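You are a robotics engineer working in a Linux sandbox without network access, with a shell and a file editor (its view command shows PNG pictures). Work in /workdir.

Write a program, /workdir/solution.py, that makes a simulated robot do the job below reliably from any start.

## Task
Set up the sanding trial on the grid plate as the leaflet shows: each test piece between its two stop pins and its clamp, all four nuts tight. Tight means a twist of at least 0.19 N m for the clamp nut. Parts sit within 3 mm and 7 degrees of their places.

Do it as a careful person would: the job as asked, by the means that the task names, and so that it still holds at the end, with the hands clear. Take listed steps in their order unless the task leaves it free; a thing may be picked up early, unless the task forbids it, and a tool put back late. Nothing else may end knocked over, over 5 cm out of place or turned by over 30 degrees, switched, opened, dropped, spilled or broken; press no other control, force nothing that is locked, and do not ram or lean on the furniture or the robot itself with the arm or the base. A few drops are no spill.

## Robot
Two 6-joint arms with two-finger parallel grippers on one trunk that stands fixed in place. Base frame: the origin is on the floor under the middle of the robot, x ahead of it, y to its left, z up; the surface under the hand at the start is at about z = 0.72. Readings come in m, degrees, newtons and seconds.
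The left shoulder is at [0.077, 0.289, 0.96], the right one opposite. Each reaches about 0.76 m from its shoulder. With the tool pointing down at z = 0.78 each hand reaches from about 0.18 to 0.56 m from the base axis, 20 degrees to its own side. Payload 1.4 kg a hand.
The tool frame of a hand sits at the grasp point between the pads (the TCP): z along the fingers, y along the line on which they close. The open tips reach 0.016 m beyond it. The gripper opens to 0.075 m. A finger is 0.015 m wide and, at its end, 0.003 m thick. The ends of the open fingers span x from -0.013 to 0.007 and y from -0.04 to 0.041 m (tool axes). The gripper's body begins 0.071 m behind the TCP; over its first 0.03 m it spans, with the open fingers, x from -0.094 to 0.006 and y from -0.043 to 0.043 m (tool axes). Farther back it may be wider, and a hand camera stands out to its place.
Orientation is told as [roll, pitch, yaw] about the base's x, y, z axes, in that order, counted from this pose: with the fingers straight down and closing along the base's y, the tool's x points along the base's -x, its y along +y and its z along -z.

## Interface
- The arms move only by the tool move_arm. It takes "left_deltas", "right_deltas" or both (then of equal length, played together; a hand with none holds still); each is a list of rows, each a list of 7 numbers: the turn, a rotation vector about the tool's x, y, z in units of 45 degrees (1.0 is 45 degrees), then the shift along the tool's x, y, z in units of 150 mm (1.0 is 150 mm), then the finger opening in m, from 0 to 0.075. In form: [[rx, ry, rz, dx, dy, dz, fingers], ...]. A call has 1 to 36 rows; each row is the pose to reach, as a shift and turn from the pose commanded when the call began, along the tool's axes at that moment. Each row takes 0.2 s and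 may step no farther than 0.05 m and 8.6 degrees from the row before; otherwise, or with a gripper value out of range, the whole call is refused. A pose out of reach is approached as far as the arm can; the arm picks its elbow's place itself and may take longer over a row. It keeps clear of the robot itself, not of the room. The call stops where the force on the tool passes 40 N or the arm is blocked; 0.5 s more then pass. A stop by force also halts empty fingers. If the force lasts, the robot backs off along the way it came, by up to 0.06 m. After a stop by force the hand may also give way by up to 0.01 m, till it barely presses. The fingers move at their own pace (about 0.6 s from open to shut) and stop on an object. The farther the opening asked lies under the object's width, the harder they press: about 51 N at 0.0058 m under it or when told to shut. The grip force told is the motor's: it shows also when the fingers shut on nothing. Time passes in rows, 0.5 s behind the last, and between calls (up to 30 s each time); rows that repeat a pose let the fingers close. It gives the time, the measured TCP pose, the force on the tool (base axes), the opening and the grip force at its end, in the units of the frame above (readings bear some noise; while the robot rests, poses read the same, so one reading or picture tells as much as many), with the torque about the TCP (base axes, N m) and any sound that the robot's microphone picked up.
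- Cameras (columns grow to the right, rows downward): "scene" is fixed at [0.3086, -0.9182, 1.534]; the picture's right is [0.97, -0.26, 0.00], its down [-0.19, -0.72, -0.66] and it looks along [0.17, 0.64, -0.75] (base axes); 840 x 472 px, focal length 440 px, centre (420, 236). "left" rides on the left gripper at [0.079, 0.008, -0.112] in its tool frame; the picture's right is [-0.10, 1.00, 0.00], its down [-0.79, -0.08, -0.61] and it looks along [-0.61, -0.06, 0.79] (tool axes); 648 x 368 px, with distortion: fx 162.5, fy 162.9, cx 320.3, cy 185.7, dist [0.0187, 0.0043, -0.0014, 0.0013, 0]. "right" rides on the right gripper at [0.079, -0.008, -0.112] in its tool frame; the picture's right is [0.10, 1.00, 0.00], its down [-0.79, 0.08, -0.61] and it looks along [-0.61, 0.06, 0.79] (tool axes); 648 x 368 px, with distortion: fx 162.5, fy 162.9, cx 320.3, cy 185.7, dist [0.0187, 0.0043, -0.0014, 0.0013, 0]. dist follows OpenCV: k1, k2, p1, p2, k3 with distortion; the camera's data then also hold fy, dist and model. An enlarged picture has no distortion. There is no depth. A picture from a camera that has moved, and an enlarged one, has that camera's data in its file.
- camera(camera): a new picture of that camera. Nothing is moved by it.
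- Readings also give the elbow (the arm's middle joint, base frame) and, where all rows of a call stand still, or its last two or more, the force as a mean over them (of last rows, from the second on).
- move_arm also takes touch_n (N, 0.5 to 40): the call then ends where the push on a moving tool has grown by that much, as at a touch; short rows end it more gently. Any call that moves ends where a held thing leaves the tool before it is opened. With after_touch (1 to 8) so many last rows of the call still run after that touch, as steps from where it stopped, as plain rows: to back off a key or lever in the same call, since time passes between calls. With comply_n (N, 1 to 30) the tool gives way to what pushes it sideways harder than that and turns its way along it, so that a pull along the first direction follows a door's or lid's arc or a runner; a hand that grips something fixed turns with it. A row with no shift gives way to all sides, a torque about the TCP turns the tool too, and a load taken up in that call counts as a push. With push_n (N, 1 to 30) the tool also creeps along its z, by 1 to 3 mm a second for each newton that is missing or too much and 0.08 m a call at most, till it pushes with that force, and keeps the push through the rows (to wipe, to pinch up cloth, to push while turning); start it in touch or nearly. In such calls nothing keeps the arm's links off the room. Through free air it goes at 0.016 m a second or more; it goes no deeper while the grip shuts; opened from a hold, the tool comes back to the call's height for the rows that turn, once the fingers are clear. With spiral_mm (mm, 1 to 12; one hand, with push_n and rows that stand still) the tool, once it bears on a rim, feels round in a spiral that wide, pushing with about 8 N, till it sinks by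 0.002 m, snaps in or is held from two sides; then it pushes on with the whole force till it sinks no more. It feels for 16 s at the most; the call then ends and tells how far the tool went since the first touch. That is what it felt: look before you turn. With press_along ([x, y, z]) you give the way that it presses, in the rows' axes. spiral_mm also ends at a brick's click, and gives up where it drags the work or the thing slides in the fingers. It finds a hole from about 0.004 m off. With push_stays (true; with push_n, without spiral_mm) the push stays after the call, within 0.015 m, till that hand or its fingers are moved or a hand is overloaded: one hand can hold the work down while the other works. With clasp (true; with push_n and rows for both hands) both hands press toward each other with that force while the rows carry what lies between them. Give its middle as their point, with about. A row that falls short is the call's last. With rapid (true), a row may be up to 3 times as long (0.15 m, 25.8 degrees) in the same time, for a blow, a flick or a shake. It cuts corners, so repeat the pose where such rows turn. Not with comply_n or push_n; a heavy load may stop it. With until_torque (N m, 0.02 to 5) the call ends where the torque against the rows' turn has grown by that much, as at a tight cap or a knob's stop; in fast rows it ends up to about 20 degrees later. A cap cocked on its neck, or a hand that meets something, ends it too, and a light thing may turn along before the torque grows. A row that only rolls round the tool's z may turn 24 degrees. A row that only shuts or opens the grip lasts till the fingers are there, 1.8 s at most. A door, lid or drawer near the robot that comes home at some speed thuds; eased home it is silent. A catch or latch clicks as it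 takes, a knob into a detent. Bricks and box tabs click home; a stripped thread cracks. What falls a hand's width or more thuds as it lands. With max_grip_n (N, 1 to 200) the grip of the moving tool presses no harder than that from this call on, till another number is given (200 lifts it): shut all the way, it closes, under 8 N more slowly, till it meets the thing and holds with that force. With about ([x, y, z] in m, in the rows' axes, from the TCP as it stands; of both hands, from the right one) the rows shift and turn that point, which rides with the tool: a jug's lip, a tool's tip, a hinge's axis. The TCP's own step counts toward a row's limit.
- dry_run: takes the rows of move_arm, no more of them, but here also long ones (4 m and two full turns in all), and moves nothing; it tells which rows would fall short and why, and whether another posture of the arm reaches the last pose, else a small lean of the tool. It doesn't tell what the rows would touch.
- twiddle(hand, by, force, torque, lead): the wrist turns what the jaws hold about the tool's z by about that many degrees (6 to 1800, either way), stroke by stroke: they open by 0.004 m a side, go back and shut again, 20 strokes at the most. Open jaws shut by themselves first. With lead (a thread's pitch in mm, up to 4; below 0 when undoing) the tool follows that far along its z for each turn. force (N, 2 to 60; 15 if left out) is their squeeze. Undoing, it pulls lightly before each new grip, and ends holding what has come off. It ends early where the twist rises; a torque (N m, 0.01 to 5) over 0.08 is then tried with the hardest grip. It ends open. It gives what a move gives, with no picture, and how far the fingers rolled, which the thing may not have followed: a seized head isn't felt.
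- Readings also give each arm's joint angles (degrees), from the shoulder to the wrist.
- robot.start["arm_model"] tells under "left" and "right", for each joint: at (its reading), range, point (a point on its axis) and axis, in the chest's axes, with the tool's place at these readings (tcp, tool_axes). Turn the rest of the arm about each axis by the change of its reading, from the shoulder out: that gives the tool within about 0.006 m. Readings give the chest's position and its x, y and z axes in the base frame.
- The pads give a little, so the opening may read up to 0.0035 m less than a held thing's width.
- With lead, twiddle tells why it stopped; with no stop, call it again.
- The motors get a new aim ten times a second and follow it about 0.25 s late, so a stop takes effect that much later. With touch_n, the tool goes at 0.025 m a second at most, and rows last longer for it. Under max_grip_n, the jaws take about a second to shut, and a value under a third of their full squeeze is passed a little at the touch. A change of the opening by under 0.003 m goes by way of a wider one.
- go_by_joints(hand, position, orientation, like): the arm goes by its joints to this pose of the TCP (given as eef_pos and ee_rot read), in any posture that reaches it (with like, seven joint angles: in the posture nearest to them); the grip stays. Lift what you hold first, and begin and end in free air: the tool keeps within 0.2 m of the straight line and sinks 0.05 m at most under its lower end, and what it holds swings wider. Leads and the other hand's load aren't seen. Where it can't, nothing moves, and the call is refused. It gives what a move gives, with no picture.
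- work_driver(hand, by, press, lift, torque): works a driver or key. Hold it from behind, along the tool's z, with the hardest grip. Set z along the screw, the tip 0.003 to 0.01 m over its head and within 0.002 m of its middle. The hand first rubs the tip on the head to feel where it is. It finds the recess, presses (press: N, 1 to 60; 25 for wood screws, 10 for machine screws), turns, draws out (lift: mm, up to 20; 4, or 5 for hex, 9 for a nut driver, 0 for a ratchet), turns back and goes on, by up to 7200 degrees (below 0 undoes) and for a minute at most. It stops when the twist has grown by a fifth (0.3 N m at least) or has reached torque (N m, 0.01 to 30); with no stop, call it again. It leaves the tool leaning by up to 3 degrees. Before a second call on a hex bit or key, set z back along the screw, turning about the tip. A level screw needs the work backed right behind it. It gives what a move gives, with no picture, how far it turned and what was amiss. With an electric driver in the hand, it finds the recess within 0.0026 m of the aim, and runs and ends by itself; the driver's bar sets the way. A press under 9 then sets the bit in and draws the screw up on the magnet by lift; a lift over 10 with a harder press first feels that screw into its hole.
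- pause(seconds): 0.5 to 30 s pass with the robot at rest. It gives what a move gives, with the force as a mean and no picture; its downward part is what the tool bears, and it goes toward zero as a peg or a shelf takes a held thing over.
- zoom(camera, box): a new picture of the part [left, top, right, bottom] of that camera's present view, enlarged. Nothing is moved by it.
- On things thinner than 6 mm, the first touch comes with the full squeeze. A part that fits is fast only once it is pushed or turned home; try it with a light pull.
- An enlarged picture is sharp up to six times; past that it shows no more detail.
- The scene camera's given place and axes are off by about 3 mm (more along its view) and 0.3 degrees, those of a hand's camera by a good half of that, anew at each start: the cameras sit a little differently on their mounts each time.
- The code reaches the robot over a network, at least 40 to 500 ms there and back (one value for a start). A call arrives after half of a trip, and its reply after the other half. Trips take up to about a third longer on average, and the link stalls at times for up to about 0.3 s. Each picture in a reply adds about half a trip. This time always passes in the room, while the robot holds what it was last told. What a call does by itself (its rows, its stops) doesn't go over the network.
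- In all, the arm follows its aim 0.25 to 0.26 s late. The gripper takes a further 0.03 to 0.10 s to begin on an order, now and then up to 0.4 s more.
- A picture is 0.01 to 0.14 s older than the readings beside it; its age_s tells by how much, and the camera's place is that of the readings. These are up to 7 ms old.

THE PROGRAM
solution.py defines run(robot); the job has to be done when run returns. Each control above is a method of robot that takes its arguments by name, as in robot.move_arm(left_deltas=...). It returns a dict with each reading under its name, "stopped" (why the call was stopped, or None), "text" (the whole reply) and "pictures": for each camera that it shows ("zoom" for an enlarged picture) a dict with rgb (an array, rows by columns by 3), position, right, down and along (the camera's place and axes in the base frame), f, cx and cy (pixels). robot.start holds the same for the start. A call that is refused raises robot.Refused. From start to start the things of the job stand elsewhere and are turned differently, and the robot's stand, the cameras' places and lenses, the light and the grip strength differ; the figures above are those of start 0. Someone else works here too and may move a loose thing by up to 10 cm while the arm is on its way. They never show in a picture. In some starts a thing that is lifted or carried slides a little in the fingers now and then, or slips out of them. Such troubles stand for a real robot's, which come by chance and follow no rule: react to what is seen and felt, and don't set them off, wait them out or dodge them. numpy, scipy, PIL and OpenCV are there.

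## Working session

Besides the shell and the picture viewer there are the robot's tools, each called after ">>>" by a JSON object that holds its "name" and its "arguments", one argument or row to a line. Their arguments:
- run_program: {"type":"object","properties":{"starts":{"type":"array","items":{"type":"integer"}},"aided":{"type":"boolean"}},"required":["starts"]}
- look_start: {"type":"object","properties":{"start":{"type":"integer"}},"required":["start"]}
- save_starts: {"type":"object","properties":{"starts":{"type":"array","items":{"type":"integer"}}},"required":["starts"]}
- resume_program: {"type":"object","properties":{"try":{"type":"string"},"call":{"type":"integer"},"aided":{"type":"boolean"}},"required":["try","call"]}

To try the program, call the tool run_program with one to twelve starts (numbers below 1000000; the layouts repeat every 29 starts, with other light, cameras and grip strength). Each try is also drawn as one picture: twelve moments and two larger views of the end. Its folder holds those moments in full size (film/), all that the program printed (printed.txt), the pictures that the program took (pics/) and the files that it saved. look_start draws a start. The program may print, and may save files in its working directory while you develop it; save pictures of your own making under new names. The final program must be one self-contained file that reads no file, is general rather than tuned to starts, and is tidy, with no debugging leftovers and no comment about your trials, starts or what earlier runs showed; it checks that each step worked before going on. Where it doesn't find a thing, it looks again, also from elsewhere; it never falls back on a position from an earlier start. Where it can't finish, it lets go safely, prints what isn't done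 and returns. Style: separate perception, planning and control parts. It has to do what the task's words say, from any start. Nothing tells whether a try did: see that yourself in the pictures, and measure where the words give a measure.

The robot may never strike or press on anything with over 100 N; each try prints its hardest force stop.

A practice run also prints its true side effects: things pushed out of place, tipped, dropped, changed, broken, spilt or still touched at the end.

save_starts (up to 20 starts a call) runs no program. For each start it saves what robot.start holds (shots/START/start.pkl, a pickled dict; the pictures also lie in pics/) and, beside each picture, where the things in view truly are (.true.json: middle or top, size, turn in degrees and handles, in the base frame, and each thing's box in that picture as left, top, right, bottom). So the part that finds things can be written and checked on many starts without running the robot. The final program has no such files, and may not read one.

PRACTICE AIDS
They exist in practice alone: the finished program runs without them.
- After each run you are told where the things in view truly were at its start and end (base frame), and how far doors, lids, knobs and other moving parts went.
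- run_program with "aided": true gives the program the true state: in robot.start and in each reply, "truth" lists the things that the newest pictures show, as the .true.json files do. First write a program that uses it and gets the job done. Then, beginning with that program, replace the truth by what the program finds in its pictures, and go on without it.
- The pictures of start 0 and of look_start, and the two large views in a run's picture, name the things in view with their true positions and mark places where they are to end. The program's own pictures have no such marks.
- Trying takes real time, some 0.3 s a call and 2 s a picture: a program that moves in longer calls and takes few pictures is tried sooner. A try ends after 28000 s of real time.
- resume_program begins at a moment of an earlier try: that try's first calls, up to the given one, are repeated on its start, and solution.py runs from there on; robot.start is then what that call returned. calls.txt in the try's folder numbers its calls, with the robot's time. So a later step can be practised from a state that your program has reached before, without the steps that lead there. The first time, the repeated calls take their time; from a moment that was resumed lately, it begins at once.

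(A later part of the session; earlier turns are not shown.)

```bash
cd /workdir && sed -n '1,400p' runs/011_start12/dbg.txt | cut -c1-260 | head -330
```

```text
#3 4s    mount [  78.03    7.7  -119.08  -27.8   -30.8    91.9 ] 0.62
#4 4s    plate at [ 360. -104.  735.    0.    0.    0.]
#6 7s       plate [ 3.4   1.64  1.59 -0.41  0.91 -0.3 ] sd [0.47 0.29 0.42] 0.76 26
#8 11s       plate [-1.19  0.74 -1.25 -0.44  0.2  -0.08] sd [0.21 0.13 0.23] 0.93 41
#10 14s       plate [-3.66  0.32  2.16 -0.39  0.26  0.09] sd [0.17 0.1  0.15] 0.86 37
#12 18s       plate [ 0.79  1.44 -0.48  0.25 -0.26  0.04] sd [0.2  0.16 0.31] 0.61 18
#14 21s       plate [-1.41  0.82  0.66  0.25  0.3  -0.13] sd [0.31 0.29 0.76] 0.96 2
#16 25s       plate [-0.34  0.73 -0.39  0.14  0.18  0.06] sd [0.38 0.3  0.44] 0.72 39
#18 27s       plate [ 0.7   2.47 -1.09  0.54  0.57 -0.12] sd [0.62 0.28 0.62] 0.82 44
#20 30s       plate [ 0.    0.66 -1.13  0.31  0.08  0.01] sd [0.33 0.24 0.42] 0.69 38
#20 30s    knows clamp [ 215.44 -319.91  733.24    0.      0.    -13.4 ] 0.97
#20 30s    knows lacquered test piece [446.54 139.87 742.22   0.     0.    21.7 ] 0.81
#20 30s    knows beech test piece [266.79 149.28 742.21  -0.    -0.   164.2 ] 0.77
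#20 30s    knows primed test piece [250.74 236.37 742.21  -0.     0.     5.8 ] 0.9
#20 30s    knows brass test piece [566.2   35.87 742.24   0.    -0.    39.1 ] 0.84
#23 38s    mount [  76.05   -7.53 -114.46  -30.    -27.2    81.2 ] 0.68
#24 38s    plate at [ 364. -100.  735.    0.    0.   -4.]
#26 42s       plate [ 7.61  0.13 -0.52  0.47  2.54 -0.47] sd [0.4  0.22 0.41] 0.86 36
#28 45s       plate [-2.45 -0.42 -0.47 -0.78 -0.46  0.3 ] sd [0.32 0.19 0.34] 0.82 20
#30 48s       plate [-0.62 -0.59  1.14  0.04  0.1  -0.05] sd [0.16 0.1  0.14] 0.89 43
#32 52s       plate [-0.11 -0.77 -0.62  0.14  0.05 -0.07] sd [0.16 0.12 0.19] 0.94 36
#34 55s       plate [-1.72 -0.89  0.91 -0.29  0.43  0.05] sd [0.19 0.2  0.49] 0.86 7
#36 59s       plate [-0.71 -0.21 -0.31  0.    0.25 -0.17] sd [0.4  0.24 0.38] 0.89 45
#38 62s       plate [-2.63 -0.5  -0.42 -0.94  0.35  0.06] sd [0.67 0.39 0.52] 0.98 31
#40 65s       plate [-0.46 -1.8  -0.47 -0.31 -0.02  0.04] sd [0.76 0.47 1.19] 0.89 6
#40 65s    knows clamp [ 224.16 -322.03  729.26    0.      0.    -13.6 ] 0.97
#40 65s    knows lacquered test piece [456.83 136.96 738.24   0.     0.    21.6 ] 0.81
#40 65s    knows beech test piece [267.04 150.78 738.31   0.    -0.   163.5 ] 0.83
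#40 65s    knows primed test piece [261.36 234.13 738.23  -0.     0.     5.6 ] 0.9
#40 65s    knows brass test piece [576.13  32.55 738.26   0.    -0.    38.9 ] 0.84
#40 65s    knows pin rack [ 576.73 -283.1   734.74   -0.      0.1   161.8 ] 0.84
#40 65s    knows clamp [ 306.6  -327.24  729.26    0.      0.      5.4 ] 0.76
#40 65s    knows clamp [ 455.73 -352.52  729.25   -0.      0.     87.6 ] 0.84
#40 65s    knows clamp [ 268.25 -454.75  729.26   -0.     -0.      4.2 ] 0.86
#40 65s    knows nut [ 411.77 -433.63  732.07    0.     -0.     -0.4 ] 1.0
#40 65s    knows nut [ 391.98 -386.82  732.07   -0.      0.     -0.4 ] 1.0
#40 65s    knows nut [ 204.86 -514.43  732.08    0.     -0.     -0.4 ] 0.83
#40 65s    knows nut [ 523.23 -547.51  732.07    0.      0.     -0.4 ] 1.0
#40 65s    knows stop pin [ 576.52 -346.9   747.29   -0.      0.1   161.8 ] 0.88
#40 65s    knows stop pin [ 588.78 -308.94  747.25   -0.      0.1   161.8 ] 1.0
#40 65s    knows stop pin [ 601.14 -271.06  747.21   -0.      0.1   161.8 ] 0.88
#40 65s    knows stop pin [ 613.69 -233.12  747.17   -0.      0.1   161.8 ] 1.0
#40 65s    knows stop pin [ 538.18 -334.45  747.28   -0.      0.1   161.8 ] 0.88
#40 65s    knows stop pin [ 550.91 -296.37  747.25   -0.      0.1   161.8 ] 0.75
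#40 65s    knows stop pin [ 563.31 -258.46  747.21   -0.      0.1   161.8 ] 0.94
#40 65s    knows stop pin [ 575.73 -220.7   747.16   -0.      0.1   161.8 ] 0.8
#40 65s set_pin 
#40 65s       leg right final cost 0.4 tilt 20 yaws -3 45 width 0.013000000000000001
#43 69s       plate [ 1.47 -1.21  2.23 -0.11 -0.44 -0.09] sd [0.29 0.43 0.65] 1.0 4
#44 69s       spot [-0.92 -0.2   0.81 -0.02  0.    0.  ] 0.92 z 7.0
#46 71s       spot [-0.84 -1.15  0.5  -0.02  0.   -0.  ] 0.93 z 7.5
#47 73s       grasp miss [-3.17 -1.23 -3.98  0.17  0.21 -0.11] [-0.2 -0.1  0.4]
#48 74s       grasp miss [-0.19 -0.69  0.48  0.14  0.01 -0.02] [0.5 0.  0.8]
#49 74s       spot [-0.21  1.67  0.91 -0.02 -0.   -0.  ] 0.87 z 8.4
#50 76s       closed 0.0115 [0.4 0.5 1.6]
#51 76s       hold [-0.21  0.12  0.34 -0.22 -0.01  0.05] 0.95
#53 79s       hold [ 0.45 -0.06 -0.71 -0.59  0.01  0.17] 0.81
#53 79s       lifted 0.0115 [ 0.3 -0.5 -1.7]
#56 84s       plate [-0.76  2.63  7.26  0.78 -0.43 -0.15] sd [0.2  0.18 0.31] 0.91 10
#57 84s       hold [ 0.02 -0.02 -0.1   0.15 -0.78 -0.06] 0.85
#59 88s       plate [-0.3   0.73  0.04  0.18  0.06 -0.08] sd [0.12 0.13 0.21] 0.91 10
#59 88s       line up [-0.53  2.27 -0.17  0.65  0.22 -0.22] [-3.2 -2.2  0.2]
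#61 89s       plate [ 0.26  0.12  0.31  0.06 -0.01 -0.02] sd [0.12 0.11 0.19] 0.93 9
#61 89s       line up [-0.21  0.5   1.71  0.27  0.11 -0.07] [0.9 0.2 0.5]
#62 109s         >> move_arm {'push_n': 12, 'spiral_mm': 3} -> None ['the right tool went since the first touch: [-0.0001, 0.0001, -0.0001]']
#62 109s       leave at [-1.44  0.98 -0.66  0.25 -0.56 -1.18] [-6.7 -6.1 12.4]
#65 112s       plate [-0.06  1.14  0.82  0.28  0.   -0.05] sd [0.1  0.11 0.18] 0.77 10
#66 112s    placed [ 0.4   0.09  0.23  0.06  0.06 -0.  ] 0.96
#66 112s set_pin 
#66 112s       leg right final cost 0.3 tilt 10 yaws -3 60 width 0.013000000000000001
#70 119s       plate [-0.37 -1.51 -0.75 -0.23  0.04 -0.07] sd [0.17 0.32 0.5 ] 1.0 5
#71 119s       spot [ 0.64 -0.06 -1.44  0.04 -0.03  0.  ] 0.85 z 4.3
#73 121s       spot [ 0.03 -1.03 -0.24 -0.   -0.   -0.  ] 0.89 z 4.1
#74 123s       grasp miss [ -3.3    0.22 -10.23   0.05   1.15   0.32] [5.4 0.8 1.3]
#75 124s       grasp miss [ 1.83  0.11  1.71  0.   -0.05  0.08] [-2.1 -0.1  0. ]
#76 125s       grasp miss [ 0.42 -0.2   1.44  0.02  0.04  0.13] [-4.5  0.7  0.5]
#77 126s       grasp miss [-0.57 -0.32  0.35  0.04  0.14  0.  ] [-4.5 -0.9  1.2]
#78 126s       spot [-0.08 -0.42 -0.15  0.01  0.01 -0.  ] 0.81 z 3.9
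#79 128s       closed 0.0112 [-4.   0.   1.3]
#80 128s       hold [ 0.14 -0.11  0.3   0.5  -0.06 -0.  ] 0.95
#82 132s       hold [ 0.18 -0.   -0.35 -0.   -0.67  0.2 ] 0.81
#82 132s       lifted 0.0112 [-13.9  -0.7  -0.4]
#84 135s       plate [-0.47  0.95  0.4   0.22  0.05 -0.08] sd [0.16 0.17 0.3 ] 0.96 15
#85 135s       hold [ 0.28  0.   -0.49 -0.53 -0.21 -0.21] 0.84
#87 139s       plate [ 0.11  0.35  0.3   0.19  0.04 -0.18] sd [0.11 0.13 0.23] 0.89 14
#87 139s       line up [-0.14  1.54  0.54  0.1   0.19 -0.38] [ 1.5  1.5 -0.3]
#89 140s       plate [-0.16  0.18 -0.14  0.06  0.06 -0.04] sd [0.1  0.11 0.21] 0.9 14
#89 140s       line up [-0.16  0.13 -0.33  0.14  0.24 -0.4 ] [-3.7 -3.8  0.7]
#90 159s         >> move_arm {'push_n': 12, 'spiral_mm': 3} -> None ['the right tool went since the first touch: [-0.0001, -0.0001, 0.0]']
#90 159s       leave at [-1.24  1.66 -0.31  0.28 -1.94 -0.01] [ 8.5  4.7 12. ]
#93 163s       plate [-0.66  1.51  0.17  0.32  0.1  -0.03] sd [0.09 0.11 0.2 ] 0.88 14
#94 163s    placed [-1.31  0.92  0.8  -0.03 -0.04  0.  ] 0.51
#94 163s set_pin 
#94 163s       leg right final cost 0.1 tilt 10 yaws 12 45 width 0.013000000000000001
#98 169s       plate [ 0.03 -0.9  -0.55 -0.19 -0.02  0.14] sd [0.13 0.27 0.42] 0.95 11
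#99 169s       spot [ 0.67  0.03 -1.46  0.04 -0.02 -0.  ] 0.9 z 4.3
#101 171s       spot [ 0.25 -0.37 -0.52 -0.01 -0.01 -0.  ] 0.9 z 3.7
#102 173s       grasp miss [-1.78  0.56 -6.56  0.04  0.53  0.17] [-3.   0.9  0.5]
#103 174s       grasp miss [-1.08  0.44 -1.86 -0.05  0.52  0.07] [-0.2  0.8  0.5]
#104 176s       grasp miss [ 0.1   1.5   2.54  0.16 -0.27  0.16] [-17.4  -1.6   1.5]
#105 177s       grasp miss [ 1.04  0.87  3.84  0.28 -0.35  0.05] [ 1.5  0.6 -0.1]
#106 177s       spot [ 0.18 -0.75 -0.06  0.03  0.01  0.  ] 0.81 z 3.7
#107 178s       closed 0.0115 [ 0.  -1.2  0.5]
#108 178s       hold [-0.14  0.01  0.03  0.02  0.01 -0.01] 1.0
#110 182s       hold [ 0.18 -0.05 -0.34  0.7  -0.49  0.03] 0.81
#110 182s       lifted 0.0115 [15.8  0.5 -1.8]
#112 185s       plate [-0.27  0.43  0.35  0.23  0.19 -0.06] sd [0.11 0.11 0.16] 0.93 24
#113 185s       hold [ 0.1   0.01 -0.17 -0.45 -0.28  0.04] 0.98
#115 188s       plate [ 0.02  0.16 -0.11  0.09  0.09  0.06] sd [0.09 0.09 0.13] 0.86 20
#115 188s       line up [-4.38 -1.72 -8.47 -0.64  0.98 -0.11] [ 1.2 -0.6  0.3]
#117 190s       plate [-0.05  0.04 -0.07  0.04  0.05  0.04] sd [0.08 0.08 0.12] 0.85 19
#117 190s       line up [ 2.06  1.07  1.39  0.33 -0.26 -0.18] [-2.8 -1.9  1.3]
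#119 191s       plate [-0.48  0.59  0.09  0.07  0.06  0.05] sd [0.08 0.08 0.12] 0.82 20
#119 191s       line up [ 0.32 -0.32  1.58  0.23 -0.21 -0.01] [-1.4 -1.7 -0.5]
#120 211s         >> move_arm {'push_n': 12, 'spiral_mm': 3} -> None ['the right tool went since the first touch: [-0.0002, -0.0001, -0.0002]']
#120 211s       leave at [-0.64  0.95 -0.64  0.21 -0.75 -1.16] [-2.6 -3.9 11.7]
#123 214s       plate [-0.    0.71  0.58  0.22  0.09  0.04] sd [0.08 0.07 0.12] 0.78 20
#124 214s    placed [ 0.9   0.36 -0.3   0.05  0.05  0.  ] 0.88
#124 214s set_pin 
#124 214s       leg right final cost 0.2 tilt 10 yaws 12 15 width 0.013000000000000001
#128 220s       plate [ 0.19 -0.22 -0.2  -0.15 -0.06  0.17] sd [0.15 0.42 0.55] 1.0 5
#129 220s       spot [ 1.14 -0.62 -1.56  0.04 -0.02 -0.  ] 0.94 z 4.1
#131 222s       spot [ 0.71 -0.81 -0.54  0.04  0.   -0.  ] 0.86 z 3.6
#132 224s       grasp miss [ 0.88 -0.24 -1.24 -0.11  0.11 -0.02] [13.2  2.8 -0.7]
#133 225s       grasp miss [ 0.65 -0.3   1.28 -0.1   0.01  0.11] [-5. -1.  0.]
#134 227s       grasp miss [-0.09  0.19  0.72  0.13 -0.16  0.02] [-2.9  0.   0.4]
#135 227s       spot [-0.69 -0.68 -0.18 -0.02  0.    0.  ] 0.78 z 3.4
#136 228s       closed 0.0115 [4.5 1.1 0.3]
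#137 228s       hold [-0.67  0.02 -0.26  0.25  0.12 -0.13] 1.0
#139 232s       hold [ 0.44 -0.07 -0.73  0.03 -0.51  0.1 ] 0.84
#139 232s       lifted 0.0115 [-0.6  0.6 -1.6]
#141 234s       plate [-0.02  0.36  0.22  0.27  0.14 -0.04] sd [0.09 0.1  0.11] 0.96 33
#142 234s       hold [ 0.05  0.   -0.07 -0.01 -0.13  0.13] 0.86
#144 238s       plate [-0.2  -0.01 -0.32  0.08  0.13  0.01] sd [0.07 0.08 0.09] 0.98 32
#144 238s       line up [-2.38 -1.05 -7.3  -0.05  0.78 -0.04] [-0.1 -0.5  0. ]
#146 239s       plate [-0.06  0.04 -0.05  0.03  0.06 -0.04] sd [0.06 0.07 0.08] 0.98 33
#146 239s       line up [2.41 1.4  2.09 0.27 0.19 0.2 ] [-2.1 -2.   0. ]
#148 241s       plate [-0.31  0.73  0.13  0.09  0.05  0.12] sd [0.06 0.07 0.08] 1.0 32
#148 241s       line up [-1.8  -0.48  0.07 -0.13  0.01  0.16] [-2.4 -1.  -0.1]
#150 242s       plate [-0.28  0.01 -0.1  -0.01  0.08  0.03] sd [0.06 0.06 0.07] 0.96 32
#150 242s       line up [-1.44 -0.21  0.26 -0.13 -0.01  0.14] [-0.1  1.   0.3]
#152 244s       plate [ 0.04 -0.32  0.06 -0.05  0.03 -0.09] sd [0.06 0.07 0.08] 0.98 32
#152 244s       line up [ 1.19  1.47  3.35  0.01 -0.07 -0.16] [-5.2 -4.2  1. ]
#154 245s       plate [ 0.47  0.22  0.3   0.06 -0.06 -0.01] sd [0.06 0.06 0.08] 0.96 33
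#154 245s       line up [ 2.34  1.52  1.51  0.21 -0.44 -0.25] [-1.1 -1.3 -0.7]
#155 265s         >> move_arm {'push_n': 12, 'spiral_mm': 3} -> None ['the right tool went since the first touch: [-0.0002, 0.0, -0.0001]']
#155 265s       leave at [-0.56  0.92 -0.98  0.16 -0.58 -0.04] [-3.2 -3.3 12.7]
#158 268s       plate [ 0.13  0.06  0.41  0.2   0.1  -0.1 ] sd [0.06 0.07 0.08] 0.94 33
#159 268s    placed [ 0.98  0.34 -0.45  0.05  0.01 -0.  ] 0.9
#159 268s set_pin 
#159 268s       leg right final cost 0.1 tilt 10 yaws -3 30 width 0.013000000000000001
#163 274s       plate [ 0.86 -0.03  0.21 -0.01 -0.18 -0.01] sd [0.35 0.84 0.64] 1.0 0
#164 274s       spot [ 3.5   0.32  0.22 -0.09 -0.01 -0.  ] 0.94 z 5.9
#166 277s       spot [-1.21 -0.18  0.47  0.01 -0.   -0.  ] 0.33 z 6.4
#166 277s !! the stop pin is not where it was seen
#166 277s set_pin 
#166 277s       leg right final cost 0.4 tilt 20 yaws -3 30 width 0.013000000000000001
#170 281s       plate [0. 0. 0. 0. 0. 0.] sd [1.05 0.85 0.72] 0.0 0
#171 281s       spot [ 0.16 -0.01 -0.53 -0.01 -0.   -0.  ] 0.8 z 5.2
#173 283s       spot [-1.63  0.82 -1.12 -0.02 -0.   -0.  ] 0.88 z 4.1
#174 285s       grasp miss [ 5.36  1.06  4.86  0.08 -0.83  0.07] [-3.8 -0.4 -0.4]
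#175 287s       grasp miss [-0.95  0.46  1.37  0.2   0.16  0.07] [-1.  -0.3  0.4]
#176 288s       grasp miss [-0.65  0.45  1.37  0.2   0.16  0.06] [2.4 0.1 1. ]
#177 289s       grasp miss [ 0.81 -0.36  0.14 -0.06 -0.42 -0.12] [-1.7  0.5 -1. ]
#178 289s       spot [ 0.06  0.41  0.15  0.02  0.   -0.  ] 0.76 z 4.2
#179 291s       closed 0.0112 [-1.1 -0.3  1.5]
#180 291s       hold [ 0.06 -0.1   0.55  0.03 -0.05 -0.  ] 0.92
#182 294s       hold [ 0.39 -0.04 -0.65 -0.17 -0.15 -0.44] 0.8
#182 294s       lifted 0.0112 [ 0.9  0.5 -1.5]
#184 297s       plate [-0.39  0.1   0.68  0.19  0.13 -0.03] sd [0.11 0.11 0.12] 0.96 35
#185 297s       hold [-0.03  0.01  0.08 -0.14 -0.03 -0.01] 0.84
#187 301s       plate [ 0.57 -0.54  0.29  0.08 -0.03 -0.13] sd [0.09 0.09 0.1 ] 0.99 29
#187 301s       line up [-0.65 -0.25 -3.08  0.13  0.29 -0.29] [-3.5 -1.8  3.3]
#189 302s       plate [-0.25  0.16 -0.02  0.05  0.06 -0.01] sd [0.08 0.08 0.09] 0.99 28
#189 302s       line up [-1.18 -1.15 -0.64 -0.11  0.68  0.08] [-0.2  0.8  0.4]
#191 304s       plate [-0.44  1.01  0.08  0.04  0.02  0.23] sd [0.08 0.07 0.09] 0.95 28
#191 304s       line up [ 0.54  0.62  1.03  0.17 -0.08  0.11] [-1.  -0.8  0.8]
#193 305s       plate [-0.06  0.05  0.03 -0.01  0.01  0.03] sd [0.07 0.07 0.08] 0.97 28
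#193 305s       line up [ 0.81  0.87  1.07  0.2  -0.17  0.13] [-0.5 -0.1  0.6]
#195 307s       plate [-0.01  0.22  0.12  0.01 -0.01  0.03] sd [0.07 0.07 0.08] 0.96 28
#195 307s       line up [ 0.74  0.91  1.    0.02 -0.26  0.19] [-0.8 -0.8 -0.8]
#197 308s       plate [ 0.09  0.24  0.16  0.04 -0.02  0.  ] sd [0.07 0.07 0.08] 0.95 28
#197 308s       line up [-0.46  0.03  0.5  -0.15 -0.06 -0.01] [ 0.9  0.5 -0.6]
#198 326s         >> move_arm {'push_n': 12, 'spiral_mm': 3} -> None ['the right tool went since the first touch: [0.0004, 0.0007, -0.0008]']
#198 326s       leave at [ 4.77  3.17 12.35  3.39 -6.28 -0.83] [-1.  -2.4 12.9]
#201 330s       plate [0.13 0.87 0.56 0.17 0.   0.02] sd [0.11 0.1  0.14] 0.93 22
#202 330s    placed [ 2.28 -2.42  0.63  0.01  0.01 -0.  ] 0.29
#202 330s set_pin 
#202 330s       leg right final cost 0.5 tilt 20 yaws -3 15 width 0.013000000000000001
#206 335s       plate [0. 0. 0. 0. 0. 0.] sd [1.03 0.85 0.74] 0.0 0
#207 335s       spot [ 1.05 -0.1  -1.34 -0.02 -0.01  0.  ] 0.83 z 4.3
#209 338s       spot [-0.25  0.61 -0.55  0.01  0.01 -0.  ] 0.8 z 3.8
#210 340s       grasp miss [-3.37  0.96 -2.49  0.04  0.59  0.29] [-1.2  0.7  0.7]
#211 341s       grasp miss [-1.2   0.89  1.23  0.05 -0.02 -0.04] [ 0.9 -1.   0.6]
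#212 342s       grasp miss [ 2.1   0.44  4.02  0.08 -0.53 -0.11] [ 7.2  1.2 -0.8]
#213 343s       grasp miss [ 2.69 -0.56  4.13  0.15 -0.74 -0.08] [-0.3  0.6 -1.2]
#214 343s       spot [-0.  0. -0.  0.  0.  0.] 0.0 z 3.8
#214 343s !! the stop pin is not where it was seen
#214 343s set_pin 
#214 343s       leg right final cost 0.1 tilt 10 yaws -3 15 width 0.013000000000000001
#218 347s       plate [ 0.37 -0.25  0.06 -0.04 -0.09  0.  ] sd [0.35 0.77 0.62] 0.94 0
#219 347s       spot [ 1.44 -0.22 -1.76 -0.01 -0.03  0.  ] 0.86 z 4.0
#221 350s       spot [ 0.39  0.46 -0.4  -0.02 -0.01 -0.  ] 0.85 z 3.6
#222 352s       grasp miss [ 2.01  0.13 -0.01 -0.06 -0.17 -0.18] [15.8 -1.  -2.3]
#223 353s       grasp miss [ 1.53  0.06  0.99 -0.06 -0.17 -0.14] [-3.5  1.   0.2]
#224 354s       grasp miss [-1.52  0.04 -0.48 -0.13  0.14  0.2 ] [-6.4 -0.5  0.6]
#225 355s       grasp miss [-0.17 -0.19  1.82 -0.15 -0.06  0.23] [ 1.7 -1.5  0.5]
#226 355s       spot [-0.02 -0.41 -0.04 -0.03  0.   -0.  ] 0.73 z 3.5
#227 357s       closed 0.0115 [ 1.1 -1.3  0.7]
#228 357s       hold [-0.15 -0.05 -0.04  0.01  0.03  0.04] 0.97
#230 360s       hold [ 0.34 -0.05 -0.6   0.34 -0.44  0.01] 0.89
#230 360s       lifted 0.0112 [ 0.7  0.1 -0.6]
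#233 365s       plate [-0.1   0.18 -0.29  0.07  0.06  0.04] sd [0.11 0.12 0.15] 0.92 28
#234 365s       hold [ 0.16  0.01 -0.26 -0.25 -0.41  0.25] 0.92
#236 368s       plate [ 0.17 -0.06 -0.08  0.02  0.01  0.02] sd [0.1  0.1  0.12] 0.96 26
#236 368s       line up [ 0.04 -1.12 -4.89 -0.06  0.36  0.21] [ 0.1 -0.8  0.7]
#238 370s       plate [ 0.06 -0.26 -0.12 -0.02  0.02 -0.06] sd [0.09 0.09 0.11] 0.96 25
#238 370s       line up [-0.89 -1.54  0.36 -0.1   0.48  0.16] [-0.3  0.7  1.4]
#240 371s       plate [-0.05  0.24 -0.01  0.02  0.02  0.05] sd [0.09 0.09 0.11] 0.92 25
#240 371s       line up [ 0.49  0.5   0.91  0.33 -0.04 -0.36] [-1.9  0.  -0.3]
#242 372s       plate [-0.24  0.26 -0.03  0.04  0.06  0.07] sd [0.08 0.08 0.1 ] 0.89 24
#242 372s       line up [-0.16  1.86  1.    0.27 -0.   -0.11] [-1.  -0.3 -0.4]
#244 374s       plate [-0.    0.3  -0.05  0.07  0.02  0.02] sd [0.08 0.08 0.1 ] 0.96 25
#244 374s       line up [-0.06  1.03  0.69  0.06 -0.14 -0.03] [-0.4 -0.7  0.2]
#246 376s       plate [ 0.04  0.23  0.13  0.01 -0.    0.07] sd [0.08 0.08 0.1 ] 0.92 25
#246 376s       line up [-0.25  0.83  0.14  0.06 -0.15  0.08] [-1.9  0.1 -0.9]
#247 394s         >> move_arm {'push_n': 12, 'spiral_mm': 3} -> None ['the right tool went since the first touch: [-0.0001, 0.0002, -0.0004]']
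#247 394s       leave at [ 2.18  0.26 11.93  1.48 -4.05 -0.76] [ 3.  -0.7 13.1]
#250 397s       plate [-0.    0.22  0.07  0.09  0.03 -0.04] sd [0.11 0.11 0.15] 0.9 26
#251 397s    placed [ 2.    1.01 -0.59  0.    0.    0.  ] 0.13
#251 397s set_pin 
#251 397s       leg right final cost 0.5 tilt 20 yaws -2 15 width 0.013000000000000001
#255 402s       plate [0. 0. 0. 0. 0. 0.] sd [1.02 0.85 0.75] 0.0 0
#256 402s       spot [ 1.3  -0.09 -1.89 -0.02 -0.02  0.  ] 0.91 z 3.6
#258 405s       spot [0. 0. 0. 0. 0. 0.] 0.0 z 3.6
#258 405s !! the stop pin is not where it was seen
#258 405s set_pin 
#258 405s       leg right final cost 0.4 tilt 20 yaws 13 15 width 0.013000000000000001
#262 408s       plate [ 0.66 -0.04  0.26  0.   -0.15 -0.02] sd [0.35 0.86 0.67] 0.58 0
#263 408s       spot [ 0.86  0.08 -1.25  0.01 -0.01  0.  ] 0.78 z 4.2
#265 410s       spot [ 0.1   0.21 -0.34  0.01  0.01 -0.  ] 0.81 z 3.8
#266 412s       grasp miss [ 0.85 -0.43  1.66 -0.1  -0.3  -0.23] [-4.2 -1.2  1.3]
#267 414s       grasp miss [ 0.37 -0.44  1.46 -0.11 -0.2  -0.14] [-0.6  0.1  0.8]
#268 415s       grasp miss [ 0.36 -0.94  1.23  0.26 -0.14 -0.1 ] [-0.9 -0.2  0.1]
#269 416s       grasp miss [ 0.58 -0.78  1.14  0.07 -0.17  0.09] [ 1.   0.  -0.8]
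#270 416s       spot [-0.14 -0.39  0.51  0.01  0.01  0.  ] 0.76 z 4.3
#271 417s       closed 0.0115 [-0.1  0.7  0.4]
#272 417s       hold [-0.11 -0.18  0.53  0.19 -0.05 -0.07] 0.82
#274 421s       hold [ 0.38 -0.09 -0.41  0.64  1.05 -0.06] 0.71
#274 421s       lifted 0.0115 [ 1.9  0.1 -1.1]
#276 424s       plate [-0.19 -0.42 -0.04 -0.14  0.04  0.08] sd [0.14 0.11 0.2 ] 0.94 31
#277 424s       hold [-0.08 -0.02  0.2   0.18  0.04 -0.18] 0.78
#279 427s       plate [-0.14 -0.59 -0.27 -0.07  0.04 -0.07] sd [0.14 0.1  0.17] 0.92 25
#279 427s       line up [-3.79 -0.42 -5.09 -0.21  0.79  0.08] [ 0.6 -0.9  0.6]
#281 428s       plate [ 0.31 -0.25  0.17 -0.   -0.03 -0.05] sd [0.13 0.09 0.15] 0.95 25
#281 428s       line up [ 0.19 -0.85  0.85  0.13 -0.11 -0.17] [-0.6  0.  -0.1]
#283 430s       plate [-0.09 -0.33 -0.03 -0.04  0.03 -0.04] sd [0.13 0.09 0.13] 0.87 25
#283 430s       line up [ 0.56 -0.57  0.73  0.21 -0.16 -0.18] [ 0.5 -0.1 -1. ]
#285 432s       plate [-0.17  0.64  0.02  0.04  0.02  0.12] sd [0.12 0.09 0.13] 0.94 25
#285 432s       line up [ 0.05  1.43  0.77 -0.02 -0.19  0.32] [ 0.9  0.  -0.2]
#287 433s       plate [-0.03 -0.01 -0.02 -0.03  0.01  0.01] sd [0.12 0.09 0.13] 0.92 25
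#287 433s       line up [ 1.01  0.85  1.92 -0.05 -0.08  0.16] [ 0.8 -1.  -0.6]
#289 435s       plate [ 0.3  -0.03  0.19  0.01 -0.06 -0.01] sd [0.12 0.08 0.12] 0.8 25
#289 435s       line up [ 1.96 -0.17  1.85 -0.03 -0.24  0.05] [ 0.  -0.7 -1.1]
#290 454s         >> move_arm {'push_n': 12, 'spiral_mm': 3} -> None ['the right tool went since the first touch: [-0.0001, 0.0002, 0.0]']
#290 454s       leave at [-0.47  0.26  0.17 -0.74 -1.01  0.28] [-7.5 -2.1 12.3]
#293 457s       plate [ 0.07 -0.02  0.11 -0.04 -0.01  0.04] sd [0.14 0.11 0.17] 0.89 24
#294 457s    placed [ 0.95  0.27 -0.34  0.04  0.01 -0.  ] 0.97
#294 457s set_pin 
#294 457s       leg right final cost 0.5 tilt 20 yaws -2 0 width 0.013000000000000001
#298 462s       plate [0. 0. 0. 0. 0. 0.] sd [1.02 0.84 0.74] 0.0 0
#299 462s       spot [ 1.13 -0.08 -1.52 -0.01 -0.01  0.  ] 0.83 z 4.0
#301 464s       spot [ 0.59  0.34 -0.34 -0.01  0.   -0.  ] 0.84 z 3.7
#302 466s       grasp miss [-4.34  0.93 -1.58 -0.07  0.43  0.24] [1.2 0.9 1. ]
#303 467s       grasp miss [ 0.31  1.24  4.26  0.15 -0.09  0.11] [ 0.8 -0.1 -0.5]
#304 468s       grasp miss [ 1.96  1.07  3.98  0.19 -0.5   0.1 ] [-0.7 -0.6 -1.1]
#305 470s       grasp miss [ 1.44  0.47  2.19  0.21 -0.4  -0.1 ] [ 1.4  0.2 -1.6]
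#306 470s       spot [ 0.98  0.6   0.08 -0.    0.    0.  ] 1.0 z 3.7
#307 471s       closed 0.0115 [ 0.2  0.5 -0.3]
#308 471s       hold [-0.03  0.07 -0.23  0.   -0.01  0.01] 1.0
#310 475s       hold [ 0.74 -0.02 -1.15 -0.37  0.06  0.35] 0.72
#310 475s       lifted 0.0115 [ 0.7  0.4 -1.5]
#312 477s       plate [-0.24 -0.92 -0.53 -0.22  0.06 -0.08] sd [0.15 0.12 0.21] 0.85 27
#313 477s       hold [ 0.11 -0.03 -0.15  0.1   0.23  0.07] 0.7
#315 481s       plate [-0.25 -0.48 -0.16 -0.09  0.06 -0.04] sd [0.17 0.11 0.19] 0.93 22
#315 481s       line up [-1.66 -1.16 -1.3  -0.14  0.54 -0.09] [ 0.7 -0.8  0.6]
#317 482s       plate [ 0.46 -0.25  0.18 -0.04 -0.07 -0.07] sd [0.15 0.1  0.16] 0.91 22
#317 482s       line up [ 1.72 -0.17  1.22  0.09  0.04 -0.16] [-1.1  0.3  0.6]
#319 484s       plate [-0.1  -0.02 -0.01  0.01  0.04  0.01] sd [0.14 0.09 0.15] 0.94 22
#319 484s       line up [ 0.68 -0.37  1.12  0.01  0.09 -0.07] [-1.9 -0.5 -0.6]
#321 485s       plate [-0.09  0.02  0.02  0.01  0.03  0.03] sd [0.14 0.09 0.14] 0.9 22
#321 485s       line up [0.05 0.37 0.18 0.03 0.01 0.05] [-0.5 -0.2 -0.3]
#322 504s         >> move_arm {'push_n': 12, 'spiral_mm': 3} -> None ['the right tool went since the first touch: [0.0, 0.0001, -0.0002]']
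#322 504s       leave at [-0.1  -0.02 -0.24 -0.13 -0.78 -0.2 ] [-6.7 -1.1 15.2]
#325 508s       plate [ 0.03 -0.21  0.01 -0.    0.01 -0.07] sd [0.17 0.11 0.19] 0.88 23
#326 508s    placed [ 0.68 -0.32 -0.25  0.02 -0.    0.  ] 0.98
#326 508s set_piece A
#326 508s       leg left final cost 0.1 tilt 0 yaws -16 0 width 0.05
#331 517s       plate [-1.22  1.1  -0.66  0.18  0.23  0.02] sd [0.41 0.39 0.64] 0.98 3
#332 517s       spot [ 0.99 -2.62 -4.61  0.01  0.13  0.13] 0.72 z -19.7
#334 519s       spot [-0.18 -0.5   0.22  0.03  0.15  0.07] 0.78 z -19.5
#335 522s       grasp miss [-0.8   0.96 -0.21 -0.04  0.19  0.02] [ 0.5  0.2 -0.2]
#336 523s       grasp miss [ 0.79 -0.14  0.98 -0.09 -0.32  0.06] [-6.3  1.6  2.2]
#337 524s       grasp miss [-0.2  -0.37  0.67 -0.22 -0.08 -0.11] [1.3 0.3 0.2]
#338 524s       spot [-0.08  0.42  2.66  0.04  0.12 -0.  ] 0.84 z -16.8
#339 526s       closed 0.0495 [-0.7 -0.7  0.5]
#340 526s       hold [-0.06  0.35 -0.01 -0.26  0.19 -0.2 ] 0.96
#342 529s       hold [ 0.05  0.15  0.03 -0.31  0.13 -0.12] 0.92
#342 529s       lifted 0.0495 [-0.1 -0.7 -2.3]
#344 532s       plate [-1.01  0.21 -0.37  0.05  0.34 -0.01] sd [0.22 0.18 0.36] 1.0 24
#345 532s       hold [ 0.05 -0.16  0.62 -0.62 -0.39  0.05] 0.89
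#347 534s       plate [ 0.7  -0.33  0.02 -0.13 -0.07 -0.03] sd [0.19 0.15 0.29] 0.96 22
#347 534s       line up [-2.01 -1.06 -2.49 -0.51  0.36  0.05] [ 0.4 -0.6 -0.7]
#349 536s       plate [ 0.15 -0.11 -0.1  -0.01  0.01  0.01] sd [0.18 0.14 0.25] 1.0 22
#349 536s       line up [ 0.22  1.37 -0.53  0.17 -0.23 -0.27] [ 0.2 -0.1 -0.2]
#351 538s       plate [-0.1   0.03 -0.35  0.08  0.04 -0.07] sd [0.17 0.15 0.25] 1.0 21
#351 538s       line up [ 1.49  1.33  0.1   0.07 -0.2  -0.25] [-0.5 -0.4 -0.2]
#353 539s       plate [-0.04 -0.01 -0.04  0.01  0.03 -0.07] sd [0.16 0.13 0.21] 1.0 21
#353 539s       line up [ 0.93 -0.7   1.27 -0.02 -0.28 -0.22] [-3.5  2.1 -0.4]
#354 542s       leave at [ 1.37 -0.03 -0.21  0.01 -0.1  -0.3 ] [-1.1 -0.3  0.5]
#357 545s       plate [ 0.09 -0.17  0.4  -0.09  0.03 -0.05] sd [0.17 0.16 0.29] 0.88 24
#358 545s    placed [ 1.    0.41 -1.88 -0.01  0.07 -0.5 ] 0.88
#358 545s set_piece B
#358 545s       leg left final cost 0.1 tilt 0 yaws 6 0 width 0.05
#361 549s       plate [-2.07  2.17 -1.61  0.42  0.56 -0.14] sd [0.41 0.34 0.53] 0.76 15
#362 549s       spot [-0.31 -0.37 -4.28 -0.01  0.1  -0.07] 0.78 z -19.3
#364 551s       spot [-0.17  0.4  -0.22  0.    0.1   0.09] 0.86 z -19.6
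#365 553s         >> move_arm {} -> None ["left hand out of reach, approached as far as the arm can: row 4 (row 4: the arm would meet the robot's body; short by 0.004 m and 0.0 degrees)"]
#365 553s Traceback (most recent call last):
  File "solution.py", line 1489, in run
```

```bash
cd /workdir && cat runs/012_start12/dbg.txt | cut -c1-200 | grep -v pause | head -50; python3 dev/m5.py 011 right 43 120
```

```text
#1 3s far miss [ 2.2   0.4   8.5  -0.09 -1.5   0.17] dq [ 0.08 -1.62  1.21 -1.09  0.07 -0.12] [0.5 0.3 0.1]
#2 5s (0, 0, -20) miss [ 3.7   0.4  12.1  -0.09 -1.5   0.17] dq [ 0.08 -1.32 -0.16 -0.02  0.07 -0.12] [0.1 0.5 0.6]
#3 5s     told mount [ 0.04  0.03 -0.17 -0.09  0.02 -0.12]
#6 10s    still 2 miss [ 3.6   0.4  11.8  -0.09 -1.5   0.17] dq [ 0.08 -1.34 -0.05 -0.11  0.07 -0.12] [-0.8  0.2  0.6]
#7 12s    still 2 miss [ 3.6   0.5  11.8  -0.09 -1.5   0.17] dq [ 0.09 -1.34 -0.05 -0.11  0.07 -0.11] [-0.2 -1.   0.1]
#8 14s    still 10 miss [ 3.5   0.5  11.7  -0.09 -1.5   0.27] dq [ 0.09 -1.37  0.03 -0.16  0.04 -0.21] [-0.1  0.1  1.2]
#9 16s (0, 0, -20) miss [ 4.7  1.5 11.9  0.  -1.6  0.2] dq [ 0.17 -1.28 -0.17 -0.15 -0.01 -0.03] [ 4.  -0.1  2. ]
#10 16s     told mount [ 0.02 -0.38 -0.06 -0.02  0.04 -0.1 ]
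#13 21s    still 2 miss [ 4.5  1.6 11.4  0.  -1.6  0.3] dq [ 0.18 -1.32  0.01 -0.29 -0.03 -0.12] [ 0.5 -0.4  0.6]
#14 22s    still 2 miss [ 4.5  1.6 11.4  0.  -1.6  0.3] dq [ 0.18 -1.32  0.01 -0.29 -0.03 -0.12] [ 0.2 -0.7 -0.1]
#15 25s    still 10 miss [ 4.2   1.7  11.4  -0.09 -1.5   0.27] dq [ 0.22 -1.28 -0.07 -0.15  0.08 -0.08] [0.  0.4 0.9]
#16 27s (0, 0, 20) miss [ 2.1  1.6  1.8  0.  -0.6  0.3] dq [ 0.18 -0.21  0.04 -0.43 -0.03 -0.12] [-0.7 -0.2 -1. ]
#17 27s     told mount [-0.09  0.1  -0.16  0.01 -0.   -0.02]
#20 32s    still 2 miss [ 2.3   1.7   2.1  -0.09 -0.7   0.27] dq [ 0.22 -0.3   0.14 -0.54  0.08 -0.08] [-1.3  0.1 -1.1]
#21 33s    still 2 miss [ 2.4   1.7   2.2  -0.09 -0.7   0.27] dq [ 0.22 -0.27  0.06 -0.49  0.08 -0.08] [-0.5  0.5 -0.7]
#22 36s    still 10 miss [ 2.3   1.9   2.6  -0.09 -0.7   0.27] dq [ 0.24 -0.32  0.06 -0.44  0.09 -0.05] [-1.1  0.6 -1.5]
#23 37s (0, 5, 0) miss [ 2.6  1.7  3.5  0.  -0.9  0.2] dq [ 0.19 -0.53  0.26 -0.64  0.01 -0.01] [ 2.8 -0.2  0.5]
#24 37s     told mount [-0.23 -0.38 -0.39 -0.09  0.09 -0.07]
#27 43s    still 2 miss [ 2.5  1.8  3.6  0.  -0.9  0.2] dq [ 0.2  -0.56  0.31 -0.65  0.01 -0.  ] [ 3.  -0.9  0.4]
#28 44s    still 2 miss [ 2.5  1.8  3.6  0.  -0.9  0.2] dq [ 0.2  -0.56  0.31 -0.65  0.01 -0.  ] [1.9 0.1 0.1]
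#29 46s    still 10 miss [ 2.5  1.8  3.6  0.  -0.9  0.2] dq [ 0.2  -0.56  0.31 -0.65  0.01 -0.  ] [ 2.3 -0.4 -0.2]
#30 48s (0, 0, -20) miss [ 6.3  2.3 11.2  0.  -1.6  0.2] dq [ 0.25 -0.74 -1.04  0.18  0.03  0.05] [-8.9 -0.1  0.4]
#31 48s     told mount [-0.25 -0.88 -0.29 -0.1   0.02 -0.06]
#34 54s    still 2 miss [ 6.4  1.8 11.3  0.  -1.6  0.2] dq [ 0.2  -0.71 -1.11  0.22  0.02 -0.01] [-1.6 -0.7  0.8]
#35 55s    still 2 miss [ 6.4  1.8 11.3  0.  -1.6  0.2] dq [ 0.2  -0.71 -1.11  0.22  0.02 -0.01] [-0.8  0.   1.3]
#36 57s    still 10 miss [ 6.3  1.8 11.1  0.  -1.6  0.2] dq [ 0.2  -0.73 -1.03  0.16  0.02 -0.01] [-1.5 -0.8  0.4]
#37 58s (-5, 0, 0) miss [ 0.8  1.6 -1.   0.  -0.1  0.2] dq [ 0.18  0.18 -0.1  -0.18 -0.   -0.02] [ 0.8 -0.4 -0.9]
#38 58s     told mount [ 0.07 -0.58 -0.18 -0.08  0.   -0.07]
#41 64s    still 2 miss [ 0.9  1.6 -0.6  0.  -0.2  0.2] dq [ 0.18  0.06  0.04 -0.3  -0.   -0.02] [ 2.2 -0.4 -1.3]
#42 65s    still 2 miss [ 1.   1.6 -0.5  0.  -0.2  0.2] dq [ 0.18  0.09 -0.03 -0.26 -0.   -0.02] [ 2.1  0.8 -1. ]
#43 68s    still 10 miss [ 1.1  1.4 -0.2  0.  -0.2  0.2] dq [ 0.16  0.1  -0.12 -0.18 -0.01 -0.04] [ 3.2  0.5 -1.4]
43 camera ['stopped', 'text', 'taken', 'pictures']
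44 zoom ['stopped', 'text', '6.02 times; it has an f, cx and cy of its own', 'pictures']
45 71.4 3 asked [  0.94  -2.73 -14.76] got [ -2.7  -2.1 -17.6] dq asked [-0.12  2.21 -0.45 -1.2   0.53 -0.22] lag [-0.09 -0.18 -0.28 -0.32 -0.12 -0.02] q3 84
46 zoom ['stopped', 'text', '6.01 times; it has an f, cx and cy of its own', 'pictures']
47 73.3 4 asked [  2.41  -4.19 -15.74] got [  5.7  -3.  -11.8] dq asked [-0.53  1.71  0.97 -3.45 -0.15 -0.17] lag [-0.31 -0.16  0.69 -1.08 -0.3  -0.07] q3 84
48 74.4 2 asked [-3.19 -1.18 -3.91] got [-3.  -0.5 -4.4] dq asked [-0.23  0.01  0.98 -0.77 -0.19 -0.06] lag [-0.45 -0.21  0.66 -0.98 -0.48 -0.14] q3 85
49 zoom ['stopped', 'text', '6.01 times; it has an f, cx and cy of its own', 'pictures']
50 76.1 2 asked [0. 0. 0.] got [ 0.4 -0.5  0.2] dq asked [0. 0. 0. 0. 0. 0.] lag [-0.33 -0.18  0.65 -0.88 -0.34 -0.31] q3 85
51 zoom ['stopped', 'text', '6.01 times; it has an f, cx and cy of its own', 'pictures']
52 79.3 11 asked [ 0.41  0.06 43.76] got [-3.4  0.6 32.6] dq asked [ 0.01 -4.54 -2.71  7.25 -0.01  0.  ] lag [-0.36 -1.24 -0.14  0.17 -0.28 -0.27] q3 83
53 zoom ['stopped', 'text', '5.96 times; it has an f, cx and cy of its own', 'pictures']
54 80.9 2 asked [ 0.08 -0.22 10.84] got [ 0.5 -0.4 12.8] dq asked [-0.03 -1.03 -0.84  1.86 -0.    0.  ] lag [-0.35 -1.06  0.   -0.06 -0.31 -0.33] q3 82
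55 84.5 14 asked [-72.07 387.49  -3.71] got [-68.1 385.1   0. ] dq asked [ 46.04  16.16 -29.29  12.63   0.09  -2.46] lag [ 0.17 -1.28  1.61 -0.82  0.23 -0.12] q3 53
56 camera ['stopped', 'text', 'taken', 'pictures']
57 zoom ['stopped', 'text', '5.96 times; it has an f, cx and cy of its own', 'pictures']
58 87.5 7 asked [ -4.05   5.23 -33.73] got [ -3.9   3.9 -33.5] dq asked [ 0.48  3.09  1.77 -4.45 -0.57  0.64] lag [ 0.13 -1.2   1.58 -1.05 -0.16  0.12] q3 55
59 camera ['stopped', 'text', 'taken', 'pictures']
60 89.0 2 asked [-0.43  1.99 -0.19] got [ 0.   1.7 -1.6] dq asked [ 0.    0.    0.08 -0.34 -0.5   0.4 ] lag [ 0.11 -1.42  1.7  -0.99 -0.37  0.22] q3 55
61 camera ['stopped', 'text', 'taken', 'pictures']
62 109.0 4 asked [0. 0. 0.] got [ -1.7   1.1 -14.3] dq asked [0. 0. 0. 0. 0. 0.] lag [-0.14 -1.77 -1.07  2.74 -0.85 -1.15] q3 57
63 110.4 2 asked [0. 0. 0.] got [ 0.8  1.2 -3. ] dq asked [0. 0. 0. 0. 0. 0.] lag [-0.09 -2.34 -0.67  3.03 -0.64 -1.38] q3 57
64 112.5 7 asked [ 1.32 -2.18 43.17] got [-5.1 -3.5  3.5] dq asked [-0.24 -3.66 -2.96  6.67  0.06 -0.05] lag [-0.49 -4.44 -5.68  9.06 -0.56 -0.65] q3 58
65 camera ['stopped', 'text', 'taken', 'pictures']
66 zoom ['stopped', 'text', '6.01 times; it has an f, cx and cy of its own', 'pictures']
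67 dry_run ['stopped', 'text', 'every row is in reach', 'pictures']
68 115.4 4 asked [ 1.15 -2.52 40.16] got [-0.1 -2.1 40.1] dq asked [-0.25 -3.39 -2.82  6.32  0.1  -0.07] lag [-0.6  -2.21 -9.86 11.02 -0.44 -0.69] q3 55
69 118.8 13 asked [  98.43 -347.65   -0.18] got [ 101.1 -346.4   -2.5] dq asked [-41.65  -0.87   1.25   8.46   0.78   5.88] lag [ -0.31  -1.71 -10.55  11.3   -0.45  -0.15] q3 54
70 camera ['stopped', 'text', 'taken', 'pictures']
71 zoom ['stopped', 'text', '6.02 times; it has an f, cx and cy of its own', 'pictures']
72 120.8 2 asked [ -7.02   0.94 -13.06] got [ -9.2   0.5 -13. ] dq asked [ 0.3  -1.56  6.05 -4.78  0.61  0.28] lag [-0.2  -2.86 -8.5  10.07 -0.29 -0.24] q3 61
73 zoom ['stopped', 'text', '6.01 times; it has an f, cx and cy of its own', 'pictures']
74 122.9 5 asked [  2.22  -0.71 -18.77] got [ 5.5  0.4 -8.6] dq asked [-0.03  1.87  0.81 -3.02  0.12 -0.19] lag [-0.33 -2.25 -7.37  9.47 -0.41 -0.5 ] q3 62
75 124.2 3 asked [ -3.29   0.29 -10.15] got [ -5.1  -0.1 -11.9] dq asked [ 0.02  1.38 -0.26  0.02 -0.13 -0.26] lag [-0.28 -2.31 -7.7   9.8  -0.41 -0.56] q3 62
76 125.4 2 asked [1.82 0.22 1.76] got [1.4 0.6 0.3] dq asked [ 0.02  0.27 -0.95  0.62 -0.02 -0.06] lag [-0.33 -2.13 -8.37 10.33 -0.46 -0.69] q3 62
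77 126.5 2 asked [ 0.39 -0.91  1.46] got [ 1.  -0.8  1.1] dq asked [-0.11  0.01 -0.38  0.4  -0.05 -0.13] lag [-0.35 -2.06 -8.56 10.59 -0.51 -0.73] q3 61
78 zoom ['stopped', 'text', '6.01 times; it has an f, cx and cy of its own', 'pictures']
79 128.2 2 asked [0. 0. 0.] got [ 0.1 -0.2  0.5] dq asked [0. 0. 0. 0. 0. 0.] lag [-0.36 -2.18 -8.21 10.24 -0.57 -0.55] q3 61
80 zoom ['stopped', 'text', '6.01 times; it has an f, cx and cy of its own', 'pictures']
81 131.7 12 asked [-0.22 -0.86 48.25] got [-2.2 -0.8 40.4] dq asked [-0.11 -3.81 -3.99  7.79 -0.03  0.  ] lag [ -0.44  -0.91 -12.24  11.88  -0.65  -0.63] q3 56
82 zoom ['stopped', 'text', '6.01 times; it has an f, cx and cy of its own', 'pictures']
83 135.2 12 asked [-86.18 317.11   8.2 ] got [-83.7 315.8  15.2] dq asked [ 38.91  13.29 -27.9   14.74  -4.53 -23.91] lag [ -0.44   1.88 -15.97  13.59  -0.34  -0.85] q3 30
84 camera ['stopped', 'text', 'taken', 'pictures']
85 zoom ['stopped', 'text', '6.01 times; it has an f, cx and cy of its own', 'pictures']
86 138.6 9 asked [ -2.32   2.65 -44.22] got [ -2.1   1.5 -44.5] dq asked [ 0.32  2.27  5.54 -7.12 -0.11  0.47] lag [ -0.32   5.11 -22.99  17.52  -0.32  -0.55] q3 37
87 camera ['stopped', 'text', 'taken', 'pictures']
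88 140.1 2 asked [-0.13  1.38  0.52] got [-0.2  1.5  0.7] dq asked [ 0.06  0.65 -1.42  0.84 -0.11  0.42] lag [ -0.4    4.67 -22.    17.05  -0.44  -0.27] q3 36
89 camera ['stopped', 'text', 'taken', 'pictures']
90 159.4 4 asked [0. 0. 0.] got [ -1.6   1.4 -16.1] dq asked [0. 0. 0. 0. 0. 0.] lag [ -0.91   6.93 -30.19  24.52  -1.48  -0.94] q3 44
91 160.7 2 asked [0. 0. 0.] got [-1.1  2.  -5.2] dq asked [0. 0. 0. 0. 0. 0.] lag [ -0.99   5.86 -29.24  24.38  -0.9   -0.81] q3 43
92 162.9 7 asked [ 0.58 -1.34 43.6 ] got [-5.1 -3.5  7.1] dq asked [-0.14 -2.72 -4.56  7.3   0.05 -0.04] lag [ -1.28   2.25 -29.61  27.19  -1.05  -1.35] q3 43
93 camera ['stopped', 'text', 'taken', 'pictures']
94 zoom ['stopped', 'text', '6.01 times; it has an f, cx and cy of its own', 'pictures']
95 dry_run ['stopped', 'text', 'every row is in reach', 'pictures']
96 165.9 4 asked [ 0.75 -1.95 36.53] got [-2.9 -3.3 32.4] dq asked [-0.18 -2.23 -3.93  6.24  0.12 -0.07] lag [ -1.43   0.4  -25.92  24.39  -0.91  -1.46] q3 40
97 168.9 11 asked [ 108.66 -278.4     3.97] got [ 107.1 -272.6    0.1] dq asked [-35.33  -6.21  11.22  -7.01   1.32  12.45] lag [ -0.96   5.52 -36.18  29.38  -0.44  -0.61] q3 50
98 camera ['stopped', 'text', 'taken', 'pictures']
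99 zoom ['stopped', 'text', '6.01 times; it has an f, cx and cy of its own', 'pictures']
100 171.0 2 asked [  2.31  -6.33 -11.38] got [  2.9  -5.1 -10.5] dq asked [-0.39  0.27  2.06 -3.04  1.03 -0.24] lag [ -0.97   6.64 -38.59  30.99  -0.18  -0.77] q3 52
101 zoom ['stopped', 'text', '6.01 times; it has an f, cx and cy of its own', 'pictures']
102 173.0 5 asked [ -0.26  -1.52 -19.82] got [  1.5  -2.1 -13.3] dq asked [-0.07  1.88  0.92 -2.5   0.26 -0.21] lag [ -0.91   7.57 -39.42  31.41  -0.29  -0.85] q3 53
103 174.4 3 asked [-1.84  2.2  -6.5 ] got [-0.7  0.4 -4.7] dq asked [ 0.24  0.75  0.06 -0.28 -0.11 -0.08] lag [ -0.7    8.08 -40.16  32.14  -0.28  -0.87] q3 54
104 175.5 2 asked [-1.16  2.03 -1.77] got [-1.4  1.4 -4.3] dq asked [ 0.24  0.56 -0.68  0.64 -0.01 -0.  ] lag [ -0.68   7.23 -39.04  31.6   -0.42  -0.89] q3 53
105 176.7 2 asked [0.03 2.18 2.55] got [-1.   1.3 -1.3] dq asked [ 0.2  -0.54  0.47 -0.21 -0.15 -0.01] lag [ -0.68   6.97 -39.43  31.87  -0.67  -0.9 ] q3 53
106 zoom ['stopped', 'text', '6.01 times; it has an f, cx and cy of its own', 'pictures']
107 178.3 2 asked [0. 0. 0.] got [ 0.  -0.1  0. ] dq asked [0. 0. 0. 0. 0. 0.] lag [ -0.68   6.83 -39.15  31.64  -0.67  -0.89] q3 53
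108 zoom ['stopped', 'text', '6.01 times; it has an f, cx and cy of its own', 'pictures']
109 181.8 12 asked [-0.23 -1.02 48.66] got [-1.9  0.4 45. ] dq asked [-0.12 -3.49 -4.44  7.92 -0.02  0.03] lag [ -0.92   4.92 -34.76  28.66  -0.73  -0.97] q3 49
110 zoom ['stopped', 'text', '6.01 times; it has an f, cx and cy of its own', 'pictures']
111 184.7 9 asked [-128.14  214.35    2.69] got [-128.2  212.2    2.4] dq asked [ 29.98 -13.27  24.48 -11.04  -1.13  -2.67] lag [ -1.57  -1.45 -24.31  24.57  -0.35  -2.  ] q3 74
112 camera ['stopped', 'text', 'taken', 'pictures']
113 zoom ['stopped', 'text', '6.01 times; it has an f, cx and cy of its own', 'pictures']
114 188.0 8 asked [  0.23   2.87 -36.79] got [  4.2   4.5 -28.4] dq asked [ 0.32  4.09  1.33 -5.17  0.13  0.08] lag [ -1.42  -3.86 -18.28  22.09  -0.19  -1.69] q3 75
115 camera ['stopped', 'text', 'taken', 'pictures']
116 189.7 3 asked [-3.94 -1.51 -8.48] got [-6.  -2.5 -9.9] dq asked [0.12 1.08 0.09 0.   0.02 0.22] lag [ -1.5   -4.62 -17.35  21.48  -0.2   -1.56] q3 75
117 camera ['stopped', 'text', 'taken', 'pictures']
118 191.2 2 asked [ 3.18 -0.81  1.32] got [ 2.5  0.2 -0.1] dq asked [-0.36 -0.06 -0.24 -0.11 -0.08  0.1 ] lag [ -1.63  -4.9  -17.14  21.24  -0.21  -1.63] q3 74
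119 camera ['stopped', 'text', 'taken', 'pictures']
120 210.8 4 asked [0. 0. 0.] got [ -1.4   1.9 -14.4] dq asked [0. 0. 0. 0. 0. 0.] lag [ -2.    -5.43 -19.68  25.4   -0.71  -2.89] q3 77
```

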